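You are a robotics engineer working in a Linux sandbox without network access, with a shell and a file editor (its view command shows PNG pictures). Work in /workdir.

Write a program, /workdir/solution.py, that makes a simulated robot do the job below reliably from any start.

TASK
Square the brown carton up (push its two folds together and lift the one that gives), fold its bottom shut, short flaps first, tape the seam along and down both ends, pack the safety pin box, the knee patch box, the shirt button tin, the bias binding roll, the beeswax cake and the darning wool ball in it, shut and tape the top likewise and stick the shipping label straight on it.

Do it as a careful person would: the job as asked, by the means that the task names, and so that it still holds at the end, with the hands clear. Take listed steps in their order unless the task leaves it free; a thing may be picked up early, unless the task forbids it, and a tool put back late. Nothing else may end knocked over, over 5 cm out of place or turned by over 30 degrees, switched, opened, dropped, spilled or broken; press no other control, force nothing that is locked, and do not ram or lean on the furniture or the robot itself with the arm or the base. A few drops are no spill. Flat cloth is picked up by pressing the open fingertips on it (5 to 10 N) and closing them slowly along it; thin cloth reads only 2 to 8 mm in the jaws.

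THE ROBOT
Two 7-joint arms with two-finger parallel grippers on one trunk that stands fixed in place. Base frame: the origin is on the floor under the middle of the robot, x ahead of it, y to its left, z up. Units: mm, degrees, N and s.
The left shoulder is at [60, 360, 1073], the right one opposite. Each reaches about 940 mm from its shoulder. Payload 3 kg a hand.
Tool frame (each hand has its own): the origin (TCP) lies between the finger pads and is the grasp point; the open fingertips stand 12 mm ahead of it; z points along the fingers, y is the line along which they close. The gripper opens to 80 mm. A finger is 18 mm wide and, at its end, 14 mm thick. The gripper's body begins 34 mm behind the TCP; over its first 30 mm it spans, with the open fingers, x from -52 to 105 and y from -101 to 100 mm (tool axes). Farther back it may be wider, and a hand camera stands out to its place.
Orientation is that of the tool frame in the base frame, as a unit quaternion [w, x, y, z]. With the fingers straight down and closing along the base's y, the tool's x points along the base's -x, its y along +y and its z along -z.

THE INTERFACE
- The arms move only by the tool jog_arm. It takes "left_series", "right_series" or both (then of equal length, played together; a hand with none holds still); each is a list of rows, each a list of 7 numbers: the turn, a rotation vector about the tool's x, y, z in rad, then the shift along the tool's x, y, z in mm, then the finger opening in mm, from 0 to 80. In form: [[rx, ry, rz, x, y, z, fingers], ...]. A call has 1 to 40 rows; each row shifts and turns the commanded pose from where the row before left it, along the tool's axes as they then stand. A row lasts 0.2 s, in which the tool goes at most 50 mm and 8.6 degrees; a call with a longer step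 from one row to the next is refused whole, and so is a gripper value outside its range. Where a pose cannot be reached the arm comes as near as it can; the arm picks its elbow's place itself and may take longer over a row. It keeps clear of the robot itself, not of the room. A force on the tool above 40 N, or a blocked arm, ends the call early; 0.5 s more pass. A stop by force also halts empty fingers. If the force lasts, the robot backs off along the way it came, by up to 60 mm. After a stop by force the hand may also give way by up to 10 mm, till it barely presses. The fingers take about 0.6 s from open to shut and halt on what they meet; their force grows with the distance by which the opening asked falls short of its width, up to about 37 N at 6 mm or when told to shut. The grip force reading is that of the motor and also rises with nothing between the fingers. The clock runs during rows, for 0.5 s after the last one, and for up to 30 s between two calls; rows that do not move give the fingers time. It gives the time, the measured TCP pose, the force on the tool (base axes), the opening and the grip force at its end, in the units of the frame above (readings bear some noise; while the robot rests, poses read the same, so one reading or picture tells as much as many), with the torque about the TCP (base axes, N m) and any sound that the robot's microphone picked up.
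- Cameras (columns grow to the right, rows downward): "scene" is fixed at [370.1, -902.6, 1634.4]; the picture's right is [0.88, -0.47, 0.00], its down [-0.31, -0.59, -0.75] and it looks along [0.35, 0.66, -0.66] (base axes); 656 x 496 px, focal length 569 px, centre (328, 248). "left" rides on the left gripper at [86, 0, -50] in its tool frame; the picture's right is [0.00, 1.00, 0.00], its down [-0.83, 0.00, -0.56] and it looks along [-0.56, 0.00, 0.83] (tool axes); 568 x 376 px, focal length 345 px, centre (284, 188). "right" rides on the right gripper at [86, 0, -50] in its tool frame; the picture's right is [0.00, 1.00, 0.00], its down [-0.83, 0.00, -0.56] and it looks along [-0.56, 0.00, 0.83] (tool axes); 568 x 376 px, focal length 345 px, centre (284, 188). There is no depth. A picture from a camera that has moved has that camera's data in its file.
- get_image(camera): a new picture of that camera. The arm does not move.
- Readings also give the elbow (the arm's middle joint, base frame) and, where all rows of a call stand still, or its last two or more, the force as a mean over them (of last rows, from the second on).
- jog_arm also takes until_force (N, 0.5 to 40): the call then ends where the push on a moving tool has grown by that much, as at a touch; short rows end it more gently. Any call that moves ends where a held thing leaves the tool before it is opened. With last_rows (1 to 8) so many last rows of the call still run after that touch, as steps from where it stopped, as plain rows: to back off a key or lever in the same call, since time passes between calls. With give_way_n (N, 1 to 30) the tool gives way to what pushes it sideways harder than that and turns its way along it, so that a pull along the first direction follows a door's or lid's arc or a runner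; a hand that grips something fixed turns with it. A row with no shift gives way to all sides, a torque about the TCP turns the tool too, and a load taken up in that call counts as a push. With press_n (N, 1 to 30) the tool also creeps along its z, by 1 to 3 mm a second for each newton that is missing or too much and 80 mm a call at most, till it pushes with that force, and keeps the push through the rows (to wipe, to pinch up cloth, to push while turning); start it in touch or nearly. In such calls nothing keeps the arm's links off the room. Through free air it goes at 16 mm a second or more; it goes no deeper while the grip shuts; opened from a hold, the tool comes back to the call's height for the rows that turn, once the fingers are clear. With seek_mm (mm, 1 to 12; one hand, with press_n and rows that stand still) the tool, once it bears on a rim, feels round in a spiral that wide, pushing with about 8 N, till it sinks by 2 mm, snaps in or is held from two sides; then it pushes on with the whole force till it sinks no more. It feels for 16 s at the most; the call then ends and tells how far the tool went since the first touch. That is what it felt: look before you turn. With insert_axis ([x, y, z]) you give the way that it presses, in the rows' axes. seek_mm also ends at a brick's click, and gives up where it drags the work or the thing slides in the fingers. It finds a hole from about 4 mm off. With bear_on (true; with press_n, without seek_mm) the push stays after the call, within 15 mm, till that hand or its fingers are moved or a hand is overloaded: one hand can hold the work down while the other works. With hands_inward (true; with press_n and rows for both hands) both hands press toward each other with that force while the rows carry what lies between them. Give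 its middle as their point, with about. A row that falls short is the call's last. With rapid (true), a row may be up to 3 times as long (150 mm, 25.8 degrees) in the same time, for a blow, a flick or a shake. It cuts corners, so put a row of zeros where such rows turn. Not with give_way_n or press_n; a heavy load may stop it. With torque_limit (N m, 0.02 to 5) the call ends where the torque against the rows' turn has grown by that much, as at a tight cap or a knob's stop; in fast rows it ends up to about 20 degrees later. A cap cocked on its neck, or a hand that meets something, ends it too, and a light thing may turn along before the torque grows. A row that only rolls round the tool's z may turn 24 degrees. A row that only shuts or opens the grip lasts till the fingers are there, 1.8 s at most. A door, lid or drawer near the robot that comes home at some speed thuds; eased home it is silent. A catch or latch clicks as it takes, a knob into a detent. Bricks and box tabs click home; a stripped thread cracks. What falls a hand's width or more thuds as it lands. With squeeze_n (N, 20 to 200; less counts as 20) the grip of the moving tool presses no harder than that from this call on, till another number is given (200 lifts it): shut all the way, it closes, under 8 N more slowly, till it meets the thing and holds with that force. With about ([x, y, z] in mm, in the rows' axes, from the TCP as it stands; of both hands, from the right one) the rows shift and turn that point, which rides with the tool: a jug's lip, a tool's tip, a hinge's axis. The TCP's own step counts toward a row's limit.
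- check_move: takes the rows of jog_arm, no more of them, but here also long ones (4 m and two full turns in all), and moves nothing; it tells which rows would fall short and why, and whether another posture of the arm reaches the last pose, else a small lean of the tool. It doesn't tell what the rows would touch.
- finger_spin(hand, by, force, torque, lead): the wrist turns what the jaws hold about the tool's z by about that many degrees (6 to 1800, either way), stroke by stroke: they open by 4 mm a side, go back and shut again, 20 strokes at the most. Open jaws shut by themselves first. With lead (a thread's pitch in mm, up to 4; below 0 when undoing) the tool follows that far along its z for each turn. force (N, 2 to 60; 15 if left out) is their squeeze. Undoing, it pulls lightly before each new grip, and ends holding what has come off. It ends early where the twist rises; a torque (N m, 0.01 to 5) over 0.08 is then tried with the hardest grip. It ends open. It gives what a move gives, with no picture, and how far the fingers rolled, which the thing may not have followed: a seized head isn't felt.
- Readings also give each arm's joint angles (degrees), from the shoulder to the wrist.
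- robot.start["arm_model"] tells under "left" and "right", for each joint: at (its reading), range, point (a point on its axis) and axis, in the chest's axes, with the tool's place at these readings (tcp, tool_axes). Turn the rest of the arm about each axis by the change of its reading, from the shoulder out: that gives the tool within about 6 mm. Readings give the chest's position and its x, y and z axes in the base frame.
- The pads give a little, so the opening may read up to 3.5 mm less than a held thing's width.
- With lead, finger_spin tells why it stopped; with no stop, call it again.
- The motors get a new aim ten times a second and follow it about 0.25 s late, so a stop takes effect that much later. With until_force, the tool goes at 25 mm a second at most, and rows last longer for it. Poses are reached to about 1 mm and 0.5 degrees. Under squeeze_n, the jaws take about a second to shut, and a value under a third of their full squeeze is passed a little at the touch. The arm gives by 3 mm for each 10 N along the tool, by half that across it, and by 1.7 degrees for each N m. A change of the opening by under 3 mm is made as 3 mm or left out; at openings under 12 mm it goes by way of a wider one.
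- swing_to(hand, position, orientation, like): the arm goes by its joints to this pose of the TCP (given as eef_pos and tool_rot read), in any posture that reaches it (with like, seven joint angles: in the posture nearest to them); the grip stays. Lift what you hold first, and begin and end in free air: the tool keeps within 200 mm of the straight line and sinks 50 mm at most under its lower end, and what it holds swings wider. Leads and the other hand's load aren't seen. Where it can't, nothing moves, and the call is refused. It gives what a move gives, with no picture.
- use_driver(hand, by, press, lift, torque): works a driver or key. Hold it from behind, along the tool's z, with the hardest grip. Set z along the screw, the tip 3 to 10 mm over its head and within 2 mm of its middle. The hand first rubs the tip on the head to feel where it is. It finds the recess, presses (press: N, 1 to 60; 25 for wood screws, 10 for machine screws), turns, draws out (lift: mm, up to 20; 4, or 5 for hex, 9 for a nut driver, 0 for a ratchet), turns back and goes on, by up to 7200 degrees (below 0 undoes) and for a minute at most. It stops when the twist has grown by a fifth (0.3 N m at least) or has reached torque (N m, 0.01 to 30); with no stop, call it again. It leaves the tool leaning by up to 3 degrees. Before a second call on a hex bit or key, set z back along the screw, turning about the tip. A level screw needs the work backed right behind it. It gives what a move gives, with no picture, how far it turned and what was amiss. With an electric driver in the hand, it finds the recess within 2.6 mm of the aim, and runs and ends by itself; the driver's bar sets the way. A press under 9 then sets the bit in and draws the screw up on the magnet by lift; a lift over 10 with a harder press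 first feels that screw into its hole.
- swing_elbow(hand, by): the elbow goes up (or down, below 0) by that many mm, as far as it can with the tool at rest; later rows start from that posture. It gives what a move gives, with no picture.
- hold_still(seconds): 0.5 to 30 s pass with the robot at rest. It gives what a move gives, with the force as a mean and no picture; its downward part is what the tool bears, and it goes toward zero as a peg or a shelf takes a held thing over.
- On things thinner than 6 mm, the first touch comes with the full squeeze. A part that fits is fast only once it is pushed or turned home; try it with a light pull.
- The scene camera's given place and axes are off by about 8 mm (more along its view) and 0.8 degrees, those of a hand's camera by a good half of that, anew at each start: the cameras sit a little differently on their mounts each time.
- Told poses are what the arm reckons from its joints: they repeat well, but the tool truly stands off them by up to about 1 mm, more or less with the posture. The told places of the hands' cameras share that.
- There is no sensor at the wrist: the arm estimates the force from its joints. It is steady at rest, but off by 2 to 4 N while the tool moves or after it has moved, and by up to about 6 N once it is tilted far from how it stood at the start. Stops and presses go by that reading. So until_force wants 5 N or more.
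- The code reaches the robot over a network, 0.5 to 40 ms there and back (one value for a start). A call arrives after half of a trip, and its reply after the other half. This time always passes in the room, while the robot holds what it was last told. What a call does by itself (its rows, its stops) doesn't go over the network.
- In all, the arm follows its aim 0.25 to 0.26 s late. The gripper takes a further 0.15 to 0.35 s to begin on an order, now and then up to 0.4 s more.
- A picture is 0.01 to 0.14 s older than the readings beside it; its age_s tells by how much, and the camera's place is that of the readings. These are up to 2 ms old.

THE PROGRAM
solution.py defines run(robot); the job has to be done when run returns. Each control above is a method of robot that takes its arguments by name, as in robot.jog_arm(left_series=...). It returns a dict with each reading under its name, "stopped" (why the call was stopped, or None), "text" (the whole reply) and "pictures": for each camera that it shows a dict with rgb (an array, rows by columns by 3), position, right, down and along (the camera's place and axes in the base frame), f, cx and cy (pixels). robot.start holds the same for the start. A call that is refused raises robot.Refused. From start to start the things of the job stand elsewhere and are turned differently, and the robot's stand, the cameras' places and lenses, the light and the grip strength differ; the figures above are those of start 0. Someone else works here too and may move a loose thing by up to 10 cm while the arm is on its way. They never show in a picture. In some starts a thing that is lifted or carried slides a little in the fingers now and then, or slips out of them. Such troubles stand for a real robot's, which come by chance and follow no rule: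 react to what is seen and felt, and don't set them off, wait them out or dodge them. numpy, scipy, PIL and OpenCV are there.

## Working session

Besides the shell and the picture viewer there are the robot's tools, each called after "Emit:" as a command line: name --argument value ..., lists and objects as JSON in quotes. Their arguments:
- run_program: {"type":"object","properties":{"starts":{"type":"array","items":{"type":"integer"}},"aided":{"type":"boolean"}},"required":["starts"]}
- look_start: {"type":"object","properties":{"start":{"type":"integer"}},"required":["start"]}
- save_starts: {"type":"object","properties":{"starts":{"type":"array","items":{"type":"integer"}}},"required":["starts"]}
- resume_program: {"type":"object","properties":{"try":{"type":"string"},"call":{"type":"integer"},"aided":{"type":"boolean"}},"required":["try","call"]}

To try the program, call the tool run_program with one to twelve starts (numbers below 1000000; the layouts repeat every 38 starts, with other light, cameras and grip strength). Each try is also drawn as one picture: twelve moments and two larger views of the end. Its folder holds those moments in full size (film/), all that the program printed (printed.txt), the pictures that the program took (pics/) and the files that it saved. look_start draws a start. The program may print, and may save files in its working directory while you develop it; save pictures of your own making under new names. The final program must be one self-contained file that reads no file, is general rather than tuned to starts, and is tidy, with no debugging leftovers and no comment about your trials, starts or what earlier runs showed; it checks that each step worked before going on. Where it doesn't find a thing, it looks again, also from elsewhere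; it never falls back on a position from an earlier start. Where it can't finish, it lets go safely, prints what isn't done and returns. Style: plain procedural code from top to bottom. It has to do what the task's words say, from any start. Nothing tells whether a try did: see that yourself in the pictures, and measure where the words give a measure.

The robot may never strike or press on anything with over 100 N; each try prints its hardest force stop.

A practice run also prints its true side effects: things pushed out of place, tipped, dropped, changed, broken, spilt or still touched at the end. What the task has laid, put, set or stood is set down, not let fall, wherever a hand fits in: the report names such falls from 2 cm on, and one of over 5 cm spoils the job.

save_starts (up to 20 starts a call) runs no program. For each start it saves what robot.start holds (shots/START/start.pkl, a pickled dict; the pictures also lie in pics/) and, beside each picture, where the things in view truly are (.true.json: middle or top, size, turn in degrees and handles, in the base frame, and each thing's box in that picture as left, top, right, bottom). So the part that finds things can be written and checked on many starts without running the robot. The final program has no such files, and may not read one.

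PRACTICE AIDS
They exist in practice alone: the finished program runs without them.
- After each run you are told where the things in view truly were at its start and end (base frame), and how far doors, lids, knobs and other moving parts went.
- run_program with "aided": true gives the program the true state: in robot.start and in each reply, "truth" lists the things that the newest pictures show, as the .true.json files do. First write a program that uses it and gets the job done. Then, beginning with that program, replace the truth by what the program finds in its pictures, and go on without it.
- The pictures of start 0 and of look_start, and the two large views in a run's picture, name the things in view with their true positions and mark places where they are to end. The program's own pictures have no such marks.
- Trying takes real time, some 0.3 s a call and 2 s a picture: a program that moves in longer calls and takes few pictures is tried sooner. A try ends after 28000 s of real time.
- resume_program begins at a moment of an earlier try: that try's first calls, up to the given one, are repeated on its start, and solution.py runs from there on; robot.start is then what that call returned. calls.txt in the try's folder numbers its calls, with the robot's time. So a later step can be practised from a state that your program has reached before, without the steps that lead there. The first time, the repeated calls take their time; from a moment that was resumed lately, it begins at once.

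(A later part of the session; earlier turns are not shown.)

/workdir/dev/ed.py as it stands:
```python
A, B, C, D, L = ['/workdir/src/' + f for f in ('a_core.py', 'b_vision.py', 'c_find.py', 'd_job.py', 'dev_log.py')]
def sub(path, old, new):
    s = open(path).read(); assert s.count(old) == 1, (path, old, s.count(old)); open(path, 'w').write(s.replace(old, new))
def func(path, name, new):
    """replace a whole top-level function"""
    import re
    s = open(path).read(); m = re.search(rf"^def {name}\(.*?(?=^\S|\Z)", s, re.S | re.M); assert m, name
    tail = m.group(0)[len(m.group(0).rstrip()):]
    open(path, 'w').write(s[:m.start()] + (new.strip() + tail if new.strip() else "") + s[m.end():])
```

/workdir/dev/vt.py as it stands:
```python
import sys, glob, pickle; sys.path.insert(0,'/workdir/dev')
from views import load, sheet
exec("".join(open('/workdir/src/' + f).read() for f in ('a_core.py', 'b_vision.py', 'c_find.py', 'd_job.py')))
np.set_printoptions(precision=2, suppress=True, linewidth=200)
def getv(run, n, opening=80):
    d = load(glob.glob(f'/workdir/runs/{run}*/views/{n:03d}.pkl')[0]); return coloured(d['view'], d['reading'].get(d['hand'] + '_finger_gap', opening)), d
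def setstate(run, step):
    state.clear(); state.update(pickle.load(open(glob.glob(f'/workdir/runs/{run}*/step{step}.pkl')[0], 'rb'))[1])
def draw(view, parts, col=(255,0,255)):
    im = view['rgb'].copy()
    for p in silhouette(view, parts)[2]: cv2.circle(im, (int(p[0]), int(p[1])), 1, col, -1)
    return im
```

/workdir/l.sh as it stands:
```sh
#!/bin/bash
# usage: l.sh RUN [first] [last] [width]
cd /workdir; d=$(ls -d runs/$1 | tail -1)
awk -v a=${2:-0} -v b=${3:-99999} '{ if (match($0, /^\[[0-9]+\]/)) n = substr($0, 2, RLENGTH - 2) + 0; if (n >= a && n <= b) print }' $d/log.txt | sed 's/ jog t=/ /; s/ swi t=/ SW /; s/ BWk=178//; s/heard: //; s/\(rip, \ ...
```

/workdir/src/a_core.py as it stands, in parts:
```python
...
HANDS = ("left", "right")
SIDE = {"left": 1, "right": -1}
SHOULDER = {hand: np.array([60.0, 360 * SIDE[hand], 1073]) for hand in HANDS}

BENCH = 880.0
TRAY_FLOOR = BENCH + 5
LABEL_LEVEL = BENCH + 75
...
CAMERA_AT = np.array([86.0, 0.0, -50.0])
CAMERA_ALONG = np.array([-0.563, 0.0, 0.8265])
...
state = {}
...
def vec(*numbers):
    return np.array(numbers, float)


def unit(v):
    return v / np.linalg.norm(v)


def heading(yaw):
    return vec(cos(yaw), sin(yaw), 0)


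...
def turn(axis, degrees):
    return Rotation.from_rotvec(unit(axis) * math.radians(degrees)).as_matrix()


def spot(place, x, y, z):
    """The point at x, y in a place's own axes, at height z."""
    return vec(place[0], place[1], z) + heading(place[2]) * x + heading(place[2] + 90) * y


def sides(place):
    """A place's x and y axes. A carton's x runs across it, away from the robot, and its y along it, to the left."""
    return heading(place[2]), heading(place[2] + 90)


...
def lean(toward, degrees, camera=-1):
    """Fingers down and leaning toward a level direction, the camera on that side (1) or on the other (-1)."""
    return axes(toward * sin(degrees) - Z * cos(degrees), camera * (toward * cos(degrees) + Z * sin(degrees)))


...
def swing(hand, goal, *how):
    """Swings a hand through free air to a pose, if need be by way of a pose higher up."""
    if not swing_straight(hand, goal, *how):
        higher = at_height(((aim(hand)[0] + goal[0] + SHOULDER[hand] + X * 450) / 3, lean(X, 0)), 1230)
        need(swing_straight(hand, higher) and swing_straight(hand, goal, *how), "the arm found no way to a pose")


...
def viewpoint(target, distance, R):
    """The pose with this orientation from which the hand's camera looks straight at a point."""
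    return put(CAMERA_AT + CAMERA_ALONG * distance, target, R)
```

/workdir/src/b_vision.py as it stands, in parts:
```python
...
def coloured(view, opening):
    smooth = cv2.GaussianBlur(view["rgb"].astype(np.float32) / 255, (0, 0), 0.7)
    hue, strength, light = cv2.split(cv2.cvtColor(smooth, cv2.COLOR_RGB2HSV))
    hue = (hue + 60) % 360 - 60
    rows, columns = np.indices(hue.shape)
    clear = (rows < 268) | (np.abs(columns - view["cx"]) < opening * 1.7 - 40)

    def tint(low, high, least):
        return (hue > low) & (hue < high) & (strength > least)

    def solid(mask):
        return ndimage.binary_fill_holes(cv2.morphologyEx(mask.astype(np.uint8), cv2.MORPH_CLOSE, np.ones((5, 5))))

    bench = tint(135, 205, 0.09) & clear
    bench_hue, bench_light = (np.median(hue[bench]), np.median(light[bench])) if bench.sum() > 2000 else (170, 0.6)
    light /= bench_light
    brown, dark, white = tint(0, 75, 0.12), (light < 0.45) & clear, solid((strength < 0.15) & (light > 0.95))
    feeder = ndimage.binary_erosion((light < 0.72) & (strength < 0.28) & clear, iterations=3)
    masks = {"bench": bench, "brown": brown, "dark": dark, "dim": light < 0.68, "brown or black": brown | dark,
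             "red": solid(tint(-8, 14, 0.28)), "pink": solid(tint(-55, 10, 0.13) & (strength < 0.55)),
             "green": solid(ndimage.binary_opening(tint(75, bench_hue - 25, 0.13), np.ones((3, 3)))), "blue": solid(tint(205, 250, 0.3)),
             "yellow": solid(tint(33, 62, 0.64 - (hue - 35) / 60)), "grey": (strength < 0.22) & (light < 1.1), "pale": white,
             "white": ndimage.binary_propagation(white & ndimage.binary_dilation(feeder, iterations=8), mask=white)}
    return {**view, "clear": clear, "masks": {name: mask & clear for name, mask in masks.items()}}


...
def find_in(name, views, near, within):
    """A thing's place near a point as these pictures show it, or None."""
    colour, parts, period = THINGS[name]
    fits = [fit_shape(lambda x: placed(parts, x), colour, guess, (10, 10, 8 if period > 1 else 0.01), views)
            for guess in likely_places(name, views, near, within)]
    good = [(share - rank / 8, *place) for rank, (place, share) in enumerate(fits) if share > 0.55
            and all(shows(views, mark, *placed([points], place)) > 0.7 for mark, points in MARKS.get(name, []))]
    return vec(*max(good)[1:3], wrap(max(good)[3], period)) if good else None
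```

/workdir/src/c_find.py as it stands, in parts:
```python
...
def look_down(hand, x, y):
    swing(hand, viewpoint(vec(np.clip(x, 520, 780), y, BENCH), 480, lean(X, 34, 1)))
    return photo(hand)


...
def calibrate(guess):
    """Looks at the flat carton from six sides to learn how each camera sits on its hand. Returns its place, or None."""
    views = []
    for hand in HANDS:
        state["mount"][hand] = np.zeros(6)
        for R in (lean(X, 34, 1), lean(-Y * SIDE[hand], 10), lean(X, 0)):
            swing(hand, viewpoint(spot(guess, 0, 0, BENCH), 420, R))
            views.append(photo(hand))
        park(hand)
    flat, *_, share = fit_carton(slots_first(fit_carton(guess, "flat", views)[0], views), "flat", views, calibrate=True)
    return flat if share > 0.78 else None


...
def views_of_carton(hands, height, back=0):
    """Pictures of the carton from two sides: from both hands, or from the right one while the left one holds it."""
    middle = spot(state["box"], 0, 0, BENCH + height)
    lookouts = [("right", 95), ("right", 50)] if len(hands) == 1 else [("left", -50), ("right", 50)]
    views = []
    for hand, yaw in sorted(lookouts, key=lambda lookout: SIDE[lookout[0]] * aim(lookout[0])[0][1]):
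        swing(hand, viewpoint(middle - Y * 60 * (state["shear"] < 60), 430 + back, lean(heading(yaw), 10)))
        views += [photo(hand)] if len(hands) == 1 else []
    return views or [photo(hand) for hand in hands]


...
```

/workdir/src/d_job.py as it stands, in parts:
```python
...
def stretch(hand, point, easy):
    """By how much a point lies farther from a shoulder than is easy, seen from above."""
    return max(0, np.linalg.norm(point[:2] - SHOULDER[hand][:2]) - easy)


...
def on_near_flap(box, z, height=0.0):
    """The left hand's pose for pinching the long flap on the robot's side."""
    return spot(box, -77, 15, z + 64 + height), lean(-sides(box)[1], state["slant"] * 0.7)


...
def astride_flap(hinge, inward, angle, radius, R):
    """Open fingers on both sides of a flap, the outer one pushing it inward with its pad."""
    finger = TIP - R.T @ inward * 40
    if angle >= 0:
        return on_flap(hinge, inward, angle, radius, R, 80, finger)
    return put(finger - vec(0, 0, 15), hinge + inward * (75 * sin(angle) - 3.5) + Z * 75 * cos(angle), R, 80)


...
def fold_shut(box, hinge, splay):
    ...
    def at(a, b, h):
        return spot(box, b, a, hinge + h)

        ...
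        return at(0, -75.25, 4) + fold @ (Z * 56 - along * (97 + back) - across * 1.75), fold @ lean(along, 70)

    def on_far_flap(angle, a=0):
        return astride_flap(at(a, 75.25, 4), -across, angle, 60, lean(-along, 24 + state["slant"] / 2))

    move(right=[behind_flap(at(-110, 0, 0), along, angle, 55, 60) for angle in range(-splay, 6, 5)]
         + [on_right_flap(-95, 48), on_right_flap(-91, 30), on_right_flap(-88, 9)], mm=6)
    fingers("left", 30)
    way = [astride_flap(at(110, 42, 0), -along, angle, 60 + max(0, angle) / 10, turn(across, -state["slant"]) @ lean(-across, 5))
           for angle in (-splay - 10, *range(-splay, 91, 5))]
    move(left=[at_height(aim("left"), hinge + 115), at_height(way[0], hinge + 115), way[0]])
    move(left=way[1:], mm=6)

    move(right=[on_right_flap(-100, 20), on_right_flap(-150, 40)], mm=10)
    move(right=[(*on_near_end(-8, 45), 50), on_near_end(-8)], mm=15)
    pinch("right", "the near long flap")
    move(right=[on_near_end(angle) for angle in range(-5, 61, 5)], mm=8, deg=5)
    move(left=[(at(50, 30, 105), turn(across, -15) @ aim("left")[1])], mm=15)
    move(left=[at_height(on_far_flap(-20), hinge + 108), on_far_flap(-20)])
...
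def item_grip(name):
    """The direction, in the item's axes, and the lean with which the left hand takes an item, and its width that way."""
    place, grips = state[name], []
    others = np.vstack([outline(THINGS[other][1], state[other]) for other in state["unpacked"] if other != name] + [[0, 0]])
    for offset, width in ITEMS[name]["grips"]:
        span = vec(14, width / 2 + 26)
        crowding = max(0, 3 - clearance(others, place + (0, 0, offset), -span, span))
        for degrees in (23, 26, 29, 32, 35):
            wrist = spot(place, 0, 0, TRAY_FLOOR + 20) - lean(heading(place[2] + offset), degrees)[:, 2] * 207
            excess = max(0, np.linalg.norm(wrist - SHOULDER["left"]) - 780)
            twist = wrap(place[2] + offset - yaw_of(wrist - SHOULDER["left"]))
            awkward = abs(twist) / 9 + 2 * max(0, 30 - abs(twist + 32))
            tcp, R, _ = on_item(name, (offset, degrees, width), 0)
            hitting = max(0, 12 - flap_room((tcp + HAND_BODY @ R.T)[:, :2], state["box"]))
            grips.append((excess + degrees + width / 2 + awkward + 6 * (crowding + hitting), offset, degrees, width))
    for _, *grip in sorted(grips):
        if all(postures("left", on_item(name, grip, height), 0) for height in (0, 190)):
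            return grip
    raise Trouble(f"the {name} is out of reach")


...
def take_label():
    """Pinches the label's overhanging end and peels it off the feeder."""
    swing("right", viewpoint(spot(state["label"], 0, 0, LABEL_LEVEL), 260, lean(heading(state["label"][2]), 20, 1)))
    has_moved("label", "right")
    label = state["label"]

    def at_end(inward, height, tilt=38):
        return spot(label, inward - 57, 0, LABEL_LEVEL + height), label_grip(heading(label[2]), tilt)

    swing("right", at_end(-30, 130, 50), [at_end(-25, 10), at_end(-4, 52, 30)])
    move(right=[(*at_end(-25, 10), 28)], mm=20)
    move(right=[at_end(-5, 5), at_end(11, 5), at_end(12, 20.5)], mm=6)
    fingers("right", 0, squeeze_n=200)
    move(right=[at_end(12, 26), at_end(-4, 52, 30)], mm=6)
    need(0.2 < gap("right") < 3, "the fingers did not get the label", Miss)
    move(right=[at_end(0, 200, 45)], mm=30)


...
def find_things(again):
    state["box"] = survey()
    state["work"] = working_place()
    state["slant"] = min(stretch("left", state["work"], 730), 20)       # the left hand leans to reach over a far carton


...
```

```bash
cd /workdir && cp -r src src_v4 && for r in 092_start45 092_start48 093_start61; do echo "== $r"; grep -n "snap\|====.*tap" runs/$r/log.txt | cut -c1-220; done; echo; ./l.sh 093_start61 0 9999 200 | grep -n "run_tape\|press:" | head -70
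```

```text
== 092_start45
116:==== 4 taping the bottom call 95 cpu 15 [613.1 -12.7   5.1]
158:[135] run_tape:1172 jog t=273 |r 521,247,1249.5 F=0.6,-3.2,-3.4 g=22.0 <heard: snap>
366:==== 13 taping the top call 319 cpu 36 [614.9 -11.1   4.9]
405:[356] press:1138 jog t=740 |l 598,-2,986.1 F=-0.7,-0.6,13.1 g=20.0 |r 556,270,1024.9 F=-0.5,2.7,-3.9 g=22.0 <heard: rip, snap, rip, snap, rip>
406:[357] run_tape:1168 jog t=741 |l 598,-2,986.1 F=-0.6,-0.9,13.1 g=20.0 |r 557,279,1024.9 F=0.1,-2.2,-3.1 g=22.0 <heard: snap, rip>
408:[359] run_tape:1172 jog t=749 |r 561,250,1174.2 F=-0.2,-2.9,-3.9 g=22.0 <heard: snap>
== 092_start48
114:==== 4 taping the bottom call 93 cpu 16 [604.1  -0.8   6. ]
153:[130] run_tape:1172 jog t=270 |r 526,254,1251.1 F=-2.9,-1.0,-7.0 g=22.0 <heard: snap>
359:==== 13 taping the top call 312 cpu 39 [5.99e+02 5.00e-01 6.10e+00]
378:[329] run_tape:1148 jog t=703 |l 584,74,988.9 F=2.5,0.7,12.7 g=35.3 |r 592,-102,1183.9 F=-3.8,-0.4,-5.9 g=22.0 <heard: rip, snap, rip, rip>
400:[351] run_tape:1172 jog t=746 |r 541,268,1180.9 F=-2.5,1.4,-6.4 g=22.0 <heard: snap>
== 093_start61
114:==== 4 taping the bottom call 93 cpu 16 [604.2  20.3   8.1]
151:[128] run_tape:1180 jog t=267 |r 513,272,1251.3 F=2.9,-4.5,-5.9 g=22.0 <heard: snap>
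360:==== 13 taping the top call 312 cpu 43 [601.4  24.6   8.2]
398:[348] press:1146 jog t=733 |l 588,35,986.6 F=-1.2,0.2,13.9 g=20.0 |r 533,304,1026.0 F=0.6,1.5,-4.7 g=22.0 <heard: rip, snap, rip>
401:[351] run_tape:1180 jog t=741 |r 538,287,1175.4 F=0.7,-2.4,-6.6 g=22.0 <heard: snap>

127:[104] run_tape:1153 217 |l 583,91,1063.1 F=-1.0,-1.9,11.7 g=34.8 |r 614,-126,1195.2 F=0.6,-4.7,-5.7 g=22.0 TIGHT r j5=-158
128:[105] press:1146 218 |l 583,91,1063.1 F=-1.1,-1.6,11.7 g=34.8 |r 611,-116,1195.1 F=1.0,-5.6,-3.6 g=22.0 TIGHT r j5=-157
129:[106] press:1146 219 |l 583,91,1063.1 F=-1.1,-2.2,11.7 g=34.8 |r 611,-113,1195.7 F=0.9,-5.5,-3.4 g=22.0 TIGHT r j5=-156
130:[107] press:1146 220 |l 583,91,1063.1 F=-0.9,-2.1,11.2 g=34.8 |r 610,-110,1195.1 F=1.8,-7.5,-3.9 g=22.0 TIGHT r j5=-155
131:[108] press:1146 221 |l 583,91,1063.1 F=-1.4,-1.7,11.7 g=34.8 |r 610,-110,1195.0 F=2.0,-8.6,-4.8 g=22.0 TIGHT r j5=-155
132:[109] run_tape:1156 225 |l 583,91,1063.1 F=-0.9,-1.8,11.8 g=34.8 |r 604,-87,1257.2 F=0.7,-5.3,-3.9 g=22.0 <rip, rip>
133:[110] press:1146 226 |l 583,91,1063.1 F=-0.4,-1.6,11.1 g=34.8 |r 604,-87,1251.0 F=1.6,-5.7,1.8 g=22.0 <rip>
134:[111] run_tape:1159 228 |l 583,91,1063.1 F=-0.6,-2.5,11.3 g=34.8 |r 599,-66,1251.2 F=1.5,-4.5,2.1 g=22.0 <rip>
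135:[112] run_tape:1162 230 |l 705,449,1254.1 F=0.0,-1.4,-0.7 g=35.7 |r 599,-65,1251.2 F=-1.1,-4.8,3.9 g=22.0
136:[113] run_tape:1163 SW 235 |l 705,450,1253.5 F=-1.7,0.9,-1.2 g=35.7 |r 599,-65,1251.1 F=-0.5,-5.8,3.3 g=22.0 q=17,5,-27,93,6,62,-11
137:[114] run_tape:1164 242 |r 522,238,1191.5 F=0.4,-5.0,1.6 g=22.0 <rip+ rip>
138:[115] run_tape:1166 244 |r 507,294,1089.2 F=0.6,-5.7,0.6 g=22.0 <rip>
139:[116] run_tape:1168 247 |l 581,30,1080.2 F=-0.4,0.0,-0.6 g=19.7
140:[117] run_tape:1169 249 |l 581,29,1061.1 F=-0.1,-0.6,1.0 g=19.7
145:[122] run_tape:1172 254 |l 582,29,1061.0 F=-1.3,1.1,14.2 g=19.4 |r 500,320,1075.4 F=3.3,-5.2,-5.8 g=22.0
146:[123] press:1146 255 |l 582,29,1061.0 F=0.7,-1.7,13.8 g=19.4 |r 501,312,1078.9 F=-0.8,2.2,-2.7 g=22.0 <rip>
147:[124] press:1146 257 |l 582,29,1060.9 F=0.6,-2.1,13.7 g=19.4 |r 503,303,1091.0 F=0.5,1.3,-5.4 g=22.0 <rip>
148:[125] press:1146 258 |l 582,29,1060.9 F=0.3,-1.7,13.6 g=19.4 |r 507,290,1101.8 F=0.4,2.8,-3.5 g=22.0 <rip>
149:[126] run_tape:1176 259 |l 582,29,1060.9 F=0.1,-1.3,13.8 g=19.4 |r 505,300,1101.3 F=1.4,-4.5,-3.8 g=22.0
150:[127] run_tape:1179 264 |l 705,450,1252.7 F=-1.0,-2.4,-0.5 g=19.7 |r 506,300,1101.0 F=1.1,-3.7,-5.4 g=22.0
151:[128] run_tape:1180 267 |r 513,272,1251.3 F=2.9,-4.5,-5.9 g=22.0 <snap>
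152:[129] run_tape:1182 270 |r 613,-120,1278.3 F=1.2,-4.9,-0.9 g=22.0
373:[323] run_tape:1153 690 |l 585,96,989.0 F=-0.4,-3.5,13.9 g=35.4 |r 609,-121,1121.9 F=1.9,-6.2,-4.4 g=22.0 TIGHT r j5=-155
374:[324] press:1146 691 |l 585,96,989.0 F=-0.5,-3.4,14.2 g=35.4 |r 607,-110,1121.9 F=0.0,-6.2,-3.6 g=22.0
375:[325] press:1146 692 |l 585,96,989.0 F=-0.5,-3.2,14.1 g=35.4 |r 606,-106,1121.6 F=2.2,-5.8,-4.0 g=22.0
376:[326] press:1146 693 |l 585,96,989.0 F=-0.9,-3.2,14.2 g=35.4 |r 605,-103,1121.7 F=1.9,-6.5,-4.5 g=22.0 <rip>
377:[327] press:1146 693 |l 585,96,989.0 F=-0.9,-2.7,14.2 g=35.4 |r 605,-100,1121.2 F=2.8,-9.3,-4.4 g=22.0
378:[328] press:1146 694 |l 585,96,989.0 F=-0.5,-3.1,14.1 g=35.4 |r 604,-100,1121.5 F=2.7,-10.5,-4.4 g=22.0
379:[329] run_tape:1156 699 |l 585,96,989.0 F=-0.7,-2.9,14.3 g=35.4 |r 601,-77,1183.0 F=2.5,-5.5,-4.8 g=22.0 <rip>
380:[330] press:1146 700 |l 585,96,989.0 F=-0.3,-3.1,14.0 g=35.4 |r 600,-77,1176.8 F=1.4,-3.6,0.7 g=22.0 <rip>
381:[331] press:1146 700 |l 585,96,989.0 F=-0.4,-2.9,13.9 g=35.4 |r 600,-77,1176.8 F=1.1,-3.8,3.1 g=22.0
382:[332] run_tape:1159 702 |l 585,96,989.0 F=-0.5,-2.9,14.0 g=35.4 |r 597,-54,1177.1 F=0.8,-6.9,4.2 g=22.0 <rip>
383:[333] run_tape:1162 705 |l 705,449,1181.7 F=-2.6,-3.2,0.2 g=36.0 |r 597,-54,1177.1 F=1.2,-5.1,4.8 g=22.0
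384:[334] run_tape:1163 SW 708 |l 704,450,1180.5 F=0.1,-0.8,-1.1 g=36.0 |r 597,-54,1176.9 F=2.2,-4.0,4.5 g=22.0 q=-19,4,10,104,3,51,-10
385:[335] run_tape:1164 715 |r 544,254,1115.6 F=0.7,-5.6,2.0 g=22.0 <rip+ rip>
386:[336] run_tape:1166 717 |r 533,311,1013.1 F=0.5,-4.9,-0.1 g=22.0 <rip>
387:[337] run_tape:1168 720 |l 587,36,1006.8 F=-1.4,-1.0,-0.9 g=20.0
388:[338] run_tape:1169 722 |l 587,36,988.4 F=0.5,-0.4,-1.9 g=20.0
393:[343] run_tape:1172 727 |l 587,36,986.9 F=-3.8,3.4,14.7 g=20.0 |r 528,335,998.4 F=1.1,-4.7,-6.5 g=22.0
394:[344] press:1146 728 |l 587,36,986.9 F=-2.8,2.0,14.4 g=20.0 |r 529,328,1003.0 F=1.2,-1.2,-6.7 g=22.0
395:[345] press:1146 729 |l 587,36,987.0 F=-1.9,0.9,14.0 g=20.0 |r 529,328,1003.0 F=-0.1,1.0,-5.3 g=22.0 <rip>
396:[346] press:1146 730 |l 588,36,986.5 F=-1.9,0.5,13.8 g=20.0 |r 530,318,1015.3 F=0.3,-1.2,-4.3 g=22.0
397:[347] press:1146 731 |l 588,36,986.6 F=-1.7,0.2,14.1 g=20.0 |r 530,318,1015.4 F=-0.5,0.3,-3.9 g=22.0
398:[348] press:1146 733 |l 588,35,986.6 F=-1.2,0.2,13.9 g=20.0 |r 533,304,1026.0 F=0.6,1.5,-4.7 g=22.0 <rip, snap, rip>
399:[349] run_tape:1176 734 |l 588,35,986.6 F=-1.3,-0.3,13.7 g=20.0 |r 533,314,1025.3 F=1.9,-4.6,-5.0 g=22.0
400:[350] run_tape:1179 738 |l 705,451,1179.4 F=1.8,0.6,-0.5 g=20.0
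401:[351] run_tape:1180 741 |r 538,287,1175.4 F=0.7,-2.4,-6.6 g=22.0 <snap>
402:[352] run_tape:1182 744 |r 607,-111,1203.6 F=0.4,-4.6,-4.5 g=22.0
```

```bash
cd /workdir && cat dev/walls.py; ls runs/093_start61; cat dev/e58.py
```

```text
import sys, glob, pickle, os, re
sys.path.insert(0, '/workdir/dev')
from views import load
exec("".join(open(f'/workdir/src/{f}').read() for f in ('a_core.py', 'b_vision.py', 'c_find.py', 'd_job.py')))
rows = []
for run in sorted(glob.glob('/workdir/runs/' + sys.argv[1] + '*')):
    if not os.path.exists(run + '/step1.pkl'): continue
    state.update(pickle.load(open(run + '/step1.pkl', 'rb'))[1]); txt = open(run + '/log.txt').read(); row = []
    for step, top in ((5, BOTTOM), (14, TOP)):
        m = re.search(rf'==== {step} .*?\[(\d+)\] views_of_carton:\d+ photo left.*?\[(\d+)\] views_of_carton:\d+ photo right.*?-> \[(.*?)\]', txt, re.S)
        if not m: row += [np.zeros((330, 240, 3), np.uint8)] * 2; continue
        box = np.array(m.group(3).split(), float)
        for n, s in ((m.group(1), 1), (m.group(2), -1)):
            v = load(f'{run}/views/{int(n):03d}.pkl')['view']
            b, h = np.meshgrid(np.arange(-40, 40, 1 / 3), np.arange(10, -100, -1 / 3))
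            pts = spot(box, 0, 113.5 * s, top) + b[..., None] * sides(box)[0] + h[..., None] * Z
            px = project(v, pts).astype(np.float32); im = cv2.remap(v['rgb'], px[..., 0], px[..., 1], cv2.INTER_LINEAR)
            im = im.astype(float); im = np.clip((im - im.mean((0, 1))) * 3 + 128, 0, 255).astype(np.uint8)
            for k in range(0, 100, 10): im[30 + 3 * k, :12] = 255
            row.append(cv2.putText(im, f"{run[-2:]} {step} {'L' if s > 0 else 'R'}", (15, 20), 0, .6, (255, 0, 255), 2))
    rows.append(np.hstack(row))
rows = [r for r in rows if r.any()]; rows += [rows[0] * 0] * (len(rows) % 2)
im = np.vstack([np.hstack(rows[i:i + 2]) for i in range(0, len(rows), 2)]); cv2.imwrite('/tmp/m.png', im[..., ::-1])
calls.txt
film
film.png
log.txt
pics
printed.txt
solution.py
step0.pkl
step1.pkl
step10.pkl
step11.pkl
step12.pkl
step13.pkl
step14.pkl
step2.pkl
step3.pkl
step4.pkl
step5.pkl
step6.pkl
step7.pkl
step8.pkl
step9.pkl
truth.pkl
views

def experiment():
    box = BOX; top = BOTTOM; state["gun's home"] = state["tape gun"]; state["opening"]["right"] = 0; state["opening"]["left"] = 36
    state["aim"]["left"] = shifted(aim("left"), -Z * 4)
    across, along = sides(box)
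    offset = 0 * along
    def roller(a, h, pitch, b=0):
        return put(ROLLER, spot(box, b, a, top + h) + offset, axes(across, along * cos(pitch) + Z * sin(pitch)))
    def tell(a):
        p, R = pose("right"); t = DEV["last"].get("teal tape gun")
        log("   a", a, "roller at", np.round((p + R @ ROLLER - spot(box, 0, 0, BOTTOM)) @ np.column_stack([across, along, Z]), 1), t and (t["tilt"], np.round(R.T @ (np.array(t["centre"]) - p), 1)))
    def press(stage, inward, newtons, stiffness):
        for _ in range(14):
            move(right=[roller(*stage)], mm=4)
            missing = newtons + (force("right") - unloaded) @ inward
            if abs(missing) < 1 + stiffness / 4:
                return
            offset[:] += inward * np.clip(missing / stiffness, -4, 4)
    move(right=[roller(-142, -41, 81), roller(-142, 30, 81)], mm=20); photo("left")
    move(right=[roller(-142, -41, 81)], mm=20)
    unloaded = force("right")
    move(right=[roller(a, h, 81) for a, h in ((-117, -41), (-117, -4), (-124, 6), (-121, 20), (-100, 20))], mm=5); tell(0)
    press((-100, 11.5, 81), -Z, 9, 4)
    move(right=[roller(-80, 11.5, 80)], mm=5); photo("left")
    over = crossing(box, top)
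    move(left=[shifted(aim("left"), Z * 20), shifted(aim("left"), Z * 50), (over[0][0], aim("left")[1])], mm=48)
    swing("left", over[0], over[1:], -45, lambda angles: angles[1] > 0)
    for a in range(-70, 101, 10):
        move(right=[roller(a, np.interp(a, (-80, -60, 0, 100), (11.5, 11, 9.5, 8)), np.interp(a, (-80, -60, 0, 100), (80, 70, 55, 35)), np.interp(a, (-70, 0, 30, 70), (0, 21, 21, 0)))], mm=10); tell(a)
    move(right=[roller(106, 7, 0)], deg=5)
    move(left=over[1:-3], mm=45); photo("left")
    move(left=over[-3:-2], mm=45); photo("left")
    move(left=over[-2:-1], mm=45)
    move(left=over[-1:], mm=5)
    bear_down("left", 15)
    offset += along * offset[2]
    move(right=[roller(120, 7, 0), roller(133, 3, 0), roller(133, -9, 1)], mm=4)
    for stage in ((124, -9, 2), (123, -25, 11), (122, -41, 20)):
        press(stage, -along, 7, 2.2)
    move(right=[roller(134, -41, 20)], mm=4)
    move(left=over[-2::-1], mm=45)
    move(right=[roller(134, -41, 47), roller(164, -19, 47), roller(166, 45, 47)], mm=15, deg=5)
    move(right=[roller(0, 45, 55), roller(-170, 45, 70)], mm=48)
    put_gun_back()
    swing("right", viewpoint(spot(box, 0, 0, top), 300, lean(X, 34, 1))); photo("right")
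```

```bash
cd /workdir && python3 dev/walls.py 092 && cp /tmp/m.png /tmp/w092.png && ./l.sh 092_start48 322 332 200; ./l.sh 092_start45 350 360 200; cat runs/092_start48/printed.txt | tail -5
```

```text
[322] take_gun:1105 688 |l 584,74,988.9 F=1.8,0.7,13.2 g=35.3 |r 571,-334,1053.6 F=1.3,1.0,-4.7 g=22.0
[323] run_tape:1145 694 |l 584,74,988.9 F=3.0,-0.1,12.5 g=35.3 |r 598,-146,1122.6 F=-2.5,0.1,-6.3 g=21.7 TIGHT r j5=-156
[324] press:1138 695 |l 584,74,988.9 F=2.7,0.5,12.5 g=35.3 |r 597,-135,1122.3 F=-2.8,-0.8,-6.3 g=22.0
[325] press:1138 696 |l 584,74,988.9 F=2.6,0.4,12.6 g=35.3 |r 596,-132,1121.9 F=-3.5,0.3,-6.4 g=22.0
[326] press:1138 697 |l 584,74,988.9 F=2.2,0.8,13.0 g=35.3 |r 596,-128,1122.4 F=-2.9,-1.7,-6.4 g=22.0
[327] press:1138 698 |l 584,74,988.9 F=1.9,1.1,13.2 g=35.3 |r 595,-126,1122.8 F=-2.4,-2.9,-6.4 g=22.0
[328] press:1138 698 |l 584,74,988.9 F=2.5,1.0,12.6 g=35.3 |r 596,-125,1122.3 F=-3.2,-3.8,-6.1 g=22.0
[329] run_tape:1148 703 |l 584,74,988.9 F=2.5,0.7,12.7 g=35.3 |r 592,-102,1183.9 F=-3.8,-0.4,-5.9 g=22.0 <rip, snap, rip, rip>
[330] press:1138 704 |l 584,74,988.9 F=3.4,0.7,12.1 g=35.3 |r 592,-103,1182.6 F=-5.4,-0.2,7.3 g=22.0 <rip>
[331] press:1138 705 |l 584,74,988.9 F=3.4,0.7,12.1 g=35.3 |r 592,-103,1182.6 F=-5.3,-0.2,7.1 g=22.0
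[332] press:1138 705 |l 584,74,988.9 F=3.1,0.7,12.3 g=35.3 |r 592,-103,1182.6 F=-4.4,0.5,3.1 g=22.0
[350] bear_down:942 732 |l 598,-0,986.2 F=-2.6,3.3,11.2 g=20.0
[351] bear_down:942 732 |l 598,-0,986.2 F=-3.3,3.2,13.6 g=20.0
[352] run_tape:1164 735 |l 598,-0,986.2 F=-3.5,3.5,13.7 g=20.0 |r 553,300,998.3 F=1.3,-3.4,-3.1 g=22.0
[353] press:1138 736 |l 598,-2,986.0 F=-1.0,0.2,13.0 g=20.0 |r 553,293,1001.7 F=0.0,3.7,-3.4 g=22.0 <rip>
[354] press:1138 737 |l 598,-2,986.0 F=-0.8,-0.5,12.9 g=20.0 |r 554,284,1014.5 F=0.1,2.3,-4.2 g=22.0
[355] press:1138 738 |l 598,-2,986.0 F=-0.6,-0.7,12.9 g=20.0 |r 554,283,1015.1 F=0.6,4.2,-2.8 g=22.0
[356] press:1138 740 |l 598,-2,986.1 F=-0.7,-0.6,13.1 g=20.0 |r 556,270,1024.9 F=-0.5,2.7,-3.9 g=22.0 <rip, snap, rip, snap, rip>
[357] run_tape:1168 741 |l 598,-2,986.1 F=-0.6,-0.9,13.1 g=20.0 |r 557,279,1024.9 F=0.1,-2.2,-3.1 g=22.0 <snap, rip>
[358] run_tape:1171 746 |l 705,450,1179.5 F=2.1,1.9,-0.2 g=20.0
[359] run_tape:1172 749 |r 561,250,1174.2 F=-0.2,-2.9,-3.9 g=22.0 <snap>
[360] run_tape:1174 751 |r 612,-152,1201.2 F=0.6,-3.3,-2.4 g=22.0
ALL DONE
```

View /tmp/w092.png

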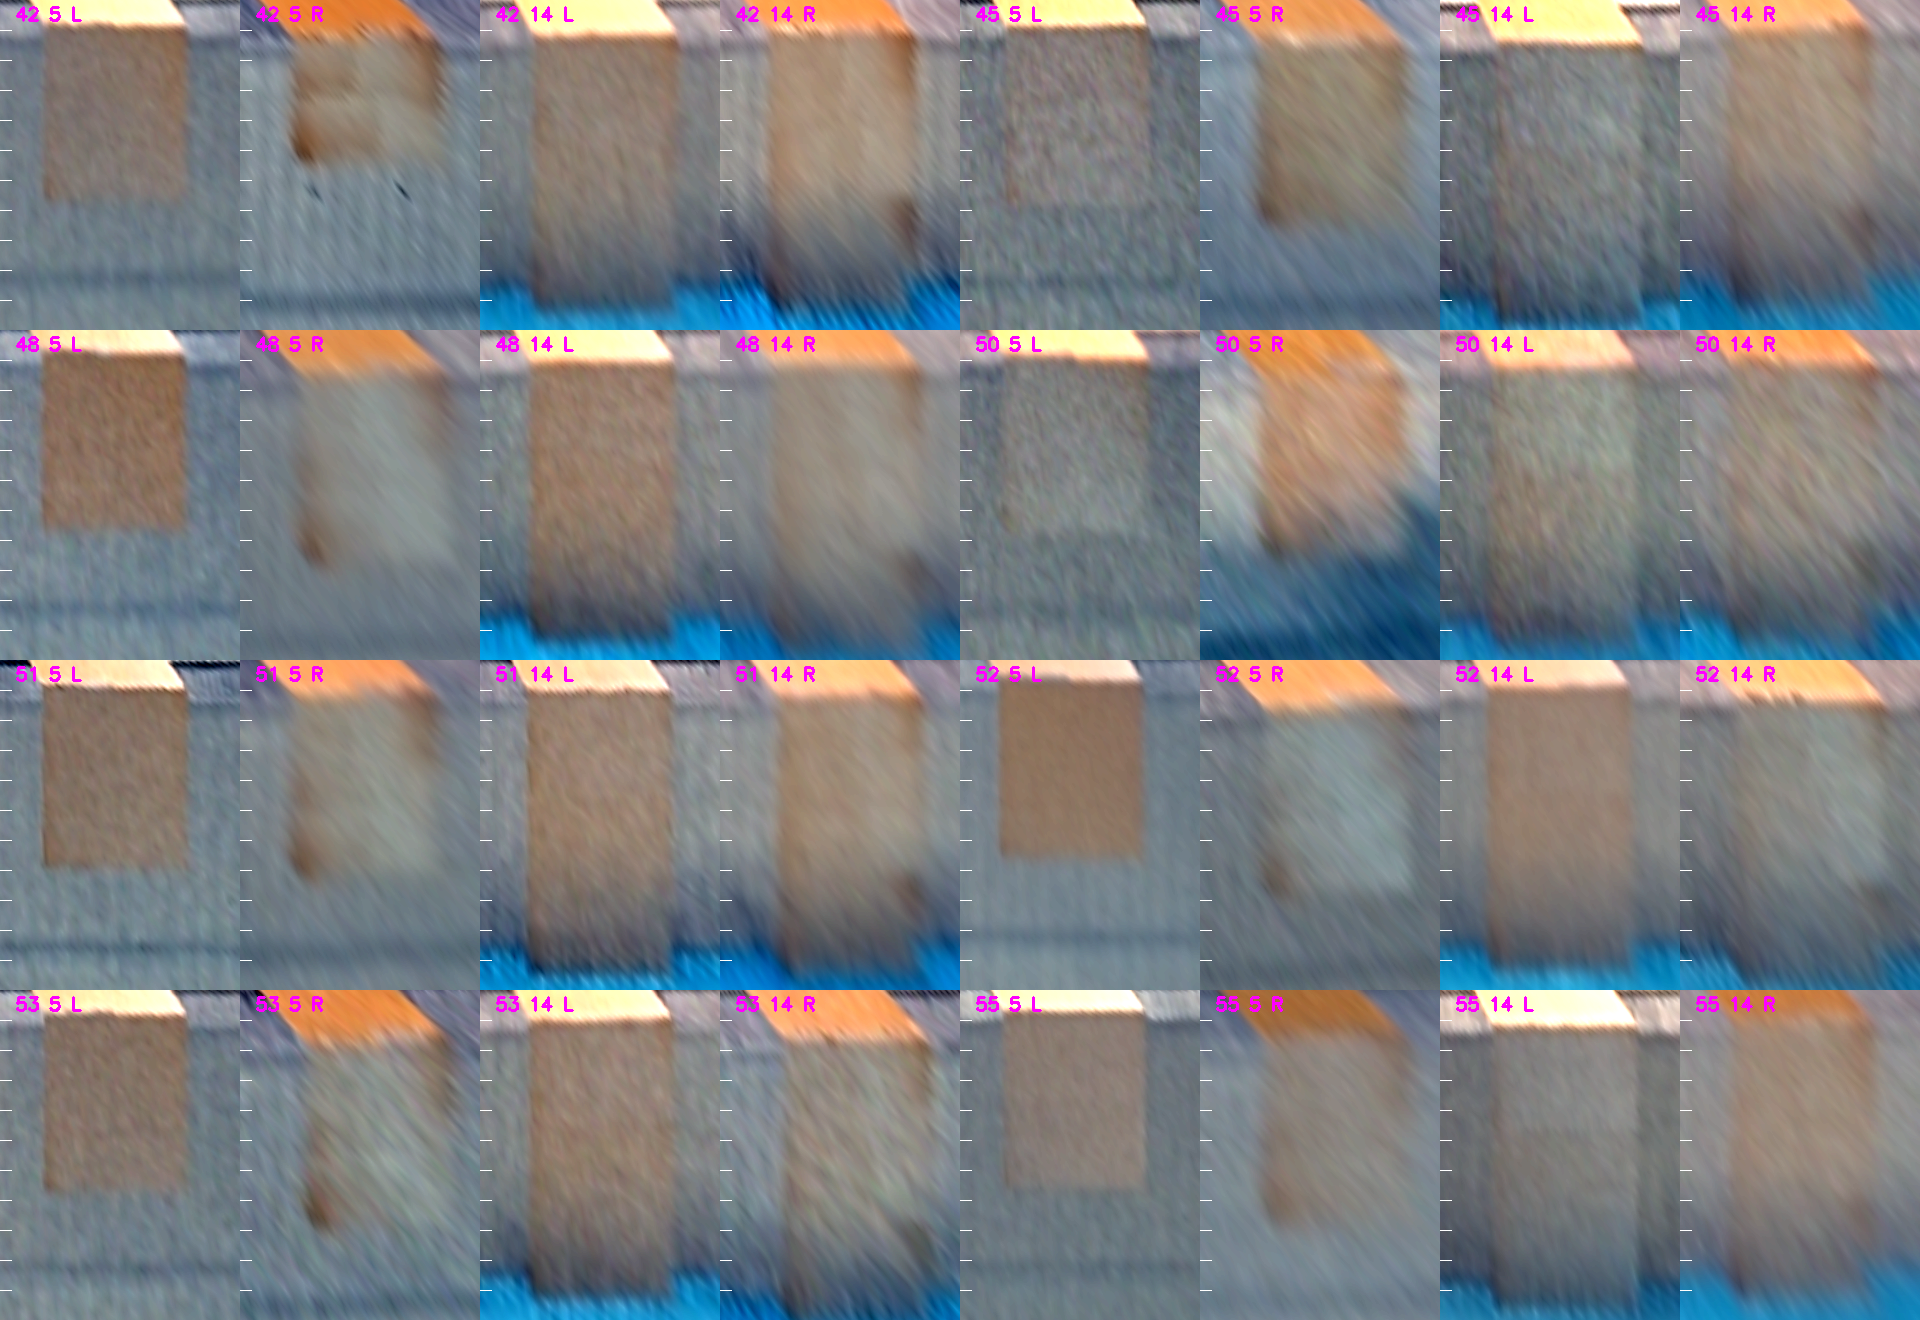

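```bash
cd /workdir && cat > /tmp/ed1.py <<'P'
import sys; sys.path.insert(0,'dev')
from ed import *
# 4
sub(B, """    bench_hue, bench_light = (np.median(hue[bench]), np.median(light[bench])) if bench.sum() > 2000 else (170, 0.6)
""", """    sample = bench & (hue > 150)
    bench_hue, bench_light = (np.median(hue[sample]), np.median(light[sample])) if sample.sum() > 2000 else (170, 0.6)
""")
# 6
sub(B, """    good = [(share - rank / 8, *place) for rank, (place, share) in enumerate(fits) if share > 0.55
""", """    least = 0.35 if name == "standing tape gun" else 0.55          # its white plate then takes up much of the outline
    good = [(share - rank / 8, *place) for rank, (place, share) in enumerate(fits) if share > least
""")
# 5
func(A, "viewpoint", '''
def face(hand, target, distance, R):
    """Turns a hand's camera on a point from that far off, or from as near to there as the arm reaches."""
    p = target - R @ (CAMERA_AT + CAMERA_ALONG * distance)
    arm = p - R[:, 2] * WRIST - SHOULDER[hand]
    swing(hand, (p - unit(arm) * max(0, np.linalg.norm(arm) - REACH), R))
''')
sub(A, """SHOULDER = {hand: np.array([60.0, 360 * SIDE[hand], 1073]) for hand in HANDS}
""", """SHOULDER = {hand: np.array([60.0, 360 * SIDE[hand], 1073]) for hand in HANDS}
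WRIST, REACH = 207, 780                               # from the TCP back to the wrist, and an easy reach from the shoulder to it
""")
sub(C, "    swing(hand, viewpoint(vec(np.clip(x, 520, 780), y, BENCH), 480, lean(X, 34, 1)))", "    face(hand, vec(np.clip(x, 520, 780), y, BENCH), 480, lean(X, 34, 1))")
sub(C, "            swing(hand, viewpoint(spot(guess, 0, 0, BENCH), 420, R))", "            face(hand, spot(guess, 0, 0, BENCH), 420, R)")
sub(C, """        swing(hand, viewpoint(middle - Y * 60 * (state["shear"] < 60), 430 + back, lean(heading(yaw), 10)))""", """        face(hand, middle - Y * 60 * (state["shear"] < 60), 430 + back, lean(heading(yaw), 10))""")
sub(D, """    swing("right", viewpoint(spot(state["label"], 0, 0, LABEL_LEVEL), 260, lean(heading(state["label"][2]), 20, 1)))""", """    face("right", spot(state["label"], 0, 0, LABEL_LEVEL), 260, lean(heading(state["label"][2]), 20, 1))""")
sub(D, """[:, 2] * 207
            excess = max(0, np.linalg.norm(wrist - SHOULDER["left"]) - 780)""", """[:, 2] * WRIST
            excess = max(0, np.linalg.norm(wrist - SHOULDER["left"]) - REACH)""")
# 7
sub(D, """min(stretch("left", state["work"], 730), 20)  """, """min(stretch("left", state["work"], 730) / 3, 10)""")
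sub(D, """lean(-sides(box)[1], state["slant"] * 0.7)""", """lean(-sides(box)[1], state["slant"] * 1.4)""")
sub(D, """lean(-along, 24 + state["slant"] / 2))""", """lean(-along, 24 + state["slant"]))""")
sub(D, """    way = [astride_flap(at(110, 42, 0), -along, angle, 60 + max(0, angle) / 10, turn(across, -state["slant"]) @ lean(-across, 5))
           for angle in (-splay - 10, *range(-splay, 91, 5))]
""", """    R = turn(across, -state["slant"]) @ lean(-across, 5 - state["slant"] / 2)
    way = [astride_flap(at(110, 42, 0), -along, angle, 60 + max(0, angle) / 10, R) for angle in (-splay - 10, *range(-splay, 91, 5))]
""")
P
python3 /tmp/ed1.py; grep -n "viewpoint" src/*.py dev/dry.py dev/vt.py; grep -n "TROUBLE\|====" runs/093_start59/log.txt runs/093_start74/log.txt runs/093_start66/log.txt | cut -c1-220; ./l.sh 093_start59 0 9999 220 | sed -n '/==== 10/,$p' | head -60
```

```text
src/dev_survey.py:5:            swing(hand, viewpoint(target, 480, lean(X, 34, 1))); photo(hand)
src/dev_survey.py:10:                swing(hand, viewpoint(mid, 420, R)); photo(hand)
src/dev_survey.py:13:        swing("right", viewpoint(vec(*g["centre"]), 330, lean(d, 0))); photo("right")
src/dev_survey.py:15:        swing("right", viewpoint(vec(*g["centre"]), 260, axes(d * cos(75) - Z * sin(75), np.cross(d, Z)))); photo("right")
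runs/093_start59/log.txt:1:==== 0 finding the things call 0 cpu 0 0
runs/093_start59/log.txt:41:==== 1 squaring the carton up call 28 cpu 8 [ 6.843e+02 -1.845e+02 -3.000e-01]
runs/093_start59/log.txt:74:==== 2 standing it on end call 56 cpu 12 [ 689.8 -195.5   -1. ]
runs/093_start59/log.txt:84:==== 3 folding the bottom call 65 cpu 14 [610.  -20.    3.9]
runs/093_start59/log.txt:112:==== 4 taping the bottom call 91 cpu 15 [612.8 -21.    4.1]
runs/093_start59/log.txt:160:==== 5 laying it on its side call 136 cpu 18 [601.  -26.1  10.2]
runs/093_start59/log.txt:175:==== 6 standing it upright call 149 cpu 19 [663.9 -16.4   3.9]
runs/093_start59/log.txt:190:==== 7 opening the short flaps call 162 cpu 22 [600.  -20.    3.9]
runs/093_start59/log.txt:201:==== 8 turning it for packing call 171 cpu 23 [599.8 -20.3   4.1]
runs/093_start59/log.txt:215:==== 9 opening the long flaps call 183 cpu 24 [ 600. -100.   55.]
runs/093_start59/log.txt:232:==== 10 packing call 197 cpu 27 [ 600.1 -100.9   54.8]
runs/093_start59/log.txt:267:TROUBLE the fingers did not get the safety pin box ['do:1494', 'pack_items:1326']
runs/093_start74/log.txt:1:==== 0 finding the things call 0 cpu 0 0
runs/093_start74/log.txt:45:==== 1 squaring the carton up call 31 cpu 10 [535.3 -34.8   0. ]
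runs/093_start74/log.txt:77:==== 2 standing it on end call 58 cpu 14 [ 6.484e+02 -4.380e+01  5.000e-01]
runs/093_start74/log.txt:87:==== 3 folding the bottom call 67 cpu 16 [600.    0.9   5.7]
runs/093_start74/log.txt:118:==== 4 taping the bottom call 96 cpu 17 [ 6.056e+02 -1.000e-01  5.600e+00]
runs/093_start74/log.txt:163:==== 5 laying it on its side call 138 cpu 20 [593.9  -2.3  11.6]
runs/093_start74/log.txt:192:==== 6 standing it upright call 162 cpu 22 [653.7   6.3   5.7]
runs/093_start74/log.txt:207:==== 7 opening the short flaps call 175 cpu 25 [600.    0.9   5.7]
runs/093_start74/log.txt:218:==== 8 turning it for packing call 184 cpu 27 [ 6.008e+02 -3.000e-01  5.600e+00]
runs/093_start74/log.txt:232:==== 9 opening the long flaps call 196 cpu 28 [630.  -59.1  55. ]
runs/093_start74/log.txt:249:==== 10 packing call 210 cpu 29 [629.  -59.6  54.8]
runs/093_start74/log.txt:339:==== 11 raising the long flaps call 291 cpu 39 [629.  -59.6  54.8]
runs/093_start74/log.txt:350:==== 12 folding the top call 300 cpu 40 [629.  -59.7  54.8]
runs/093_start74/log.txt:389:==== 13 taping the top call 335 cpu 47 [599.6   1.2   6.2]
runs/093_start74/log.txt:402:TROUBLE a hand met something with the tape gun ['do:1494', 'tape_top:1466']
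runs/093_start66/log.txt:1:==== 0 finding the things call 0 cpu 0 0
runs/093_start66/log.txt:16:TROUBLE no posture reaches a pose ['do:1494', 'find_things:1401', 'survey:661', 'calibrate:638', 'swing:302', 'swing_straight:296']
==== 10 packing call 197 cpu 27 [ 600.1 -100.9   54.8]
[198] park:308 SW 422 |r 420,-430,1229.6 F=-1.3,0.0,1.4 g=40.4 q=-10,-34,-0,128,-0,86,-11
[199] take_item:1279 SW 427 |l 808,230,1096.0 F=-1.4,-0.1,1.7 g=40.4 q=8,26,2,87,1,44,-185
[200] has_moved:587 photo left
   find safety pin box [875.2 212.7 -13.4] true None
[201] take_item:1282 429 |l 875,213,936.0 F=-3.2,2.4,2.4 g=64.4
[202] take_item:1283 431 |l 875,212,921.7 F=-2.8,0.5,2.3 g=64.4 <stopped in row 6 (left hand): the force on the tool changed by as much as was asked>
[203] take_item:1289 432 |l 815,212,1087.9 F=0.8,1.5,0.0 g=64.4
[204] take_item:1279 SW 434 |l 807,229,1095.6 F=-1.5,0.1,1.5 g=64.4 q=9,26,1,87,2,45,-185
[205] has_moved:587 photo left
   find safety pin box [859.9 178.8 -14.1] true None
[206] take_item:1279 SW 437 |l 792,196,1095.6 F=-2.0,1.3,2.0 g=64.4 q=11,24,2,90,-0,44,-181
[207] has_moved:587 photo left
   find safety pin box [860.9 179.4 -13.9] true None
[208] take_item:1282 439 |l 861,179,936.2 F=-1.5,0.9,0.7 g=64.4
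[209] take_item:1283 441 |l 861,179,927.8 F=-1.0,-0.7,2.1 g=64.4 <stopped in row 4 (left hand): the force on the tool changed by as much as was asked>
[210] take_item:1289 442 |l 800,179,1088.2 F=-2.3,0.2,0.4 g=64.4
[211] take_item:1279 SW 446 |l 793,196,1095.8 F=-1.6,0.8,0.5 g=64.4 q=12,24,1,89,0,44,-182
[212] has_moved:587 photo left
   find safety pin box [860.  179.8 -13.6] true None
[213] take_item:1282 448 |l 860,180,935.8 F=-2.8,0.5,1.3 g=64.4
[214] take_item:1283 449 |l 861,180,927.5 F=0.4,1.9,1.9 g=64.4 <stopped in row 5 (left hand): the force on the tool changed by as much as was asked>
[215] take_item:1289 451 |l 800,178,1089.9 F=-0.3,0.1,2.0 g=64.4
[216] take_item:1279 SW 454 |l 792,196,1094.9 F=-1.0,0.2,1.9 g=64.4 q=12,24,1,90,0,43,-181
[217] has_moved:587 photo left
   find safety pin box [860.  179.3 -13.9] true None
[218] take_item:1282 456 |l 860,179,936.3 F=-2.5,0.3,0.1 g=64.4
[219] take_item:1283 458 |l 861,179,927.6 F=-0.3,0.3,-1.0 g=64.4 <stopped in row 5 (left hand): the force on the tool changed by as much as was asked>
[220] take_item:1289 459 |l 801,178,1089.9 F=-0.5,1.3,1.7 g=64.4
[221] take_item:1279 SW 463 |l 792,196,1095.8 F=-1.4,0.0,0.9 g=64.4 q=10,24,3,90,-1,44,-181
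[222] has_moved:587 photo left
   find safety pin box [859.9 179.9 -13.6] true None
[223] take_item:1282 464 |l 860,180,936.3 F=-0.5,2.9,2.5 g=64.4
[224] take_item:1283 466 |l 860,180,927.7 F=0.0,3.0,2.4 g=64.4 <stopped in row 5 (left hand): the force on the tool changed by as much as was asked>
[225] take_item:1289 468 |l 799,180,1088.9 F=0.3,0.7,1.6 g=64.4
TROUBLE the fingers did not get the safety pin box ['do:1494', 'pack_items:1326']
```

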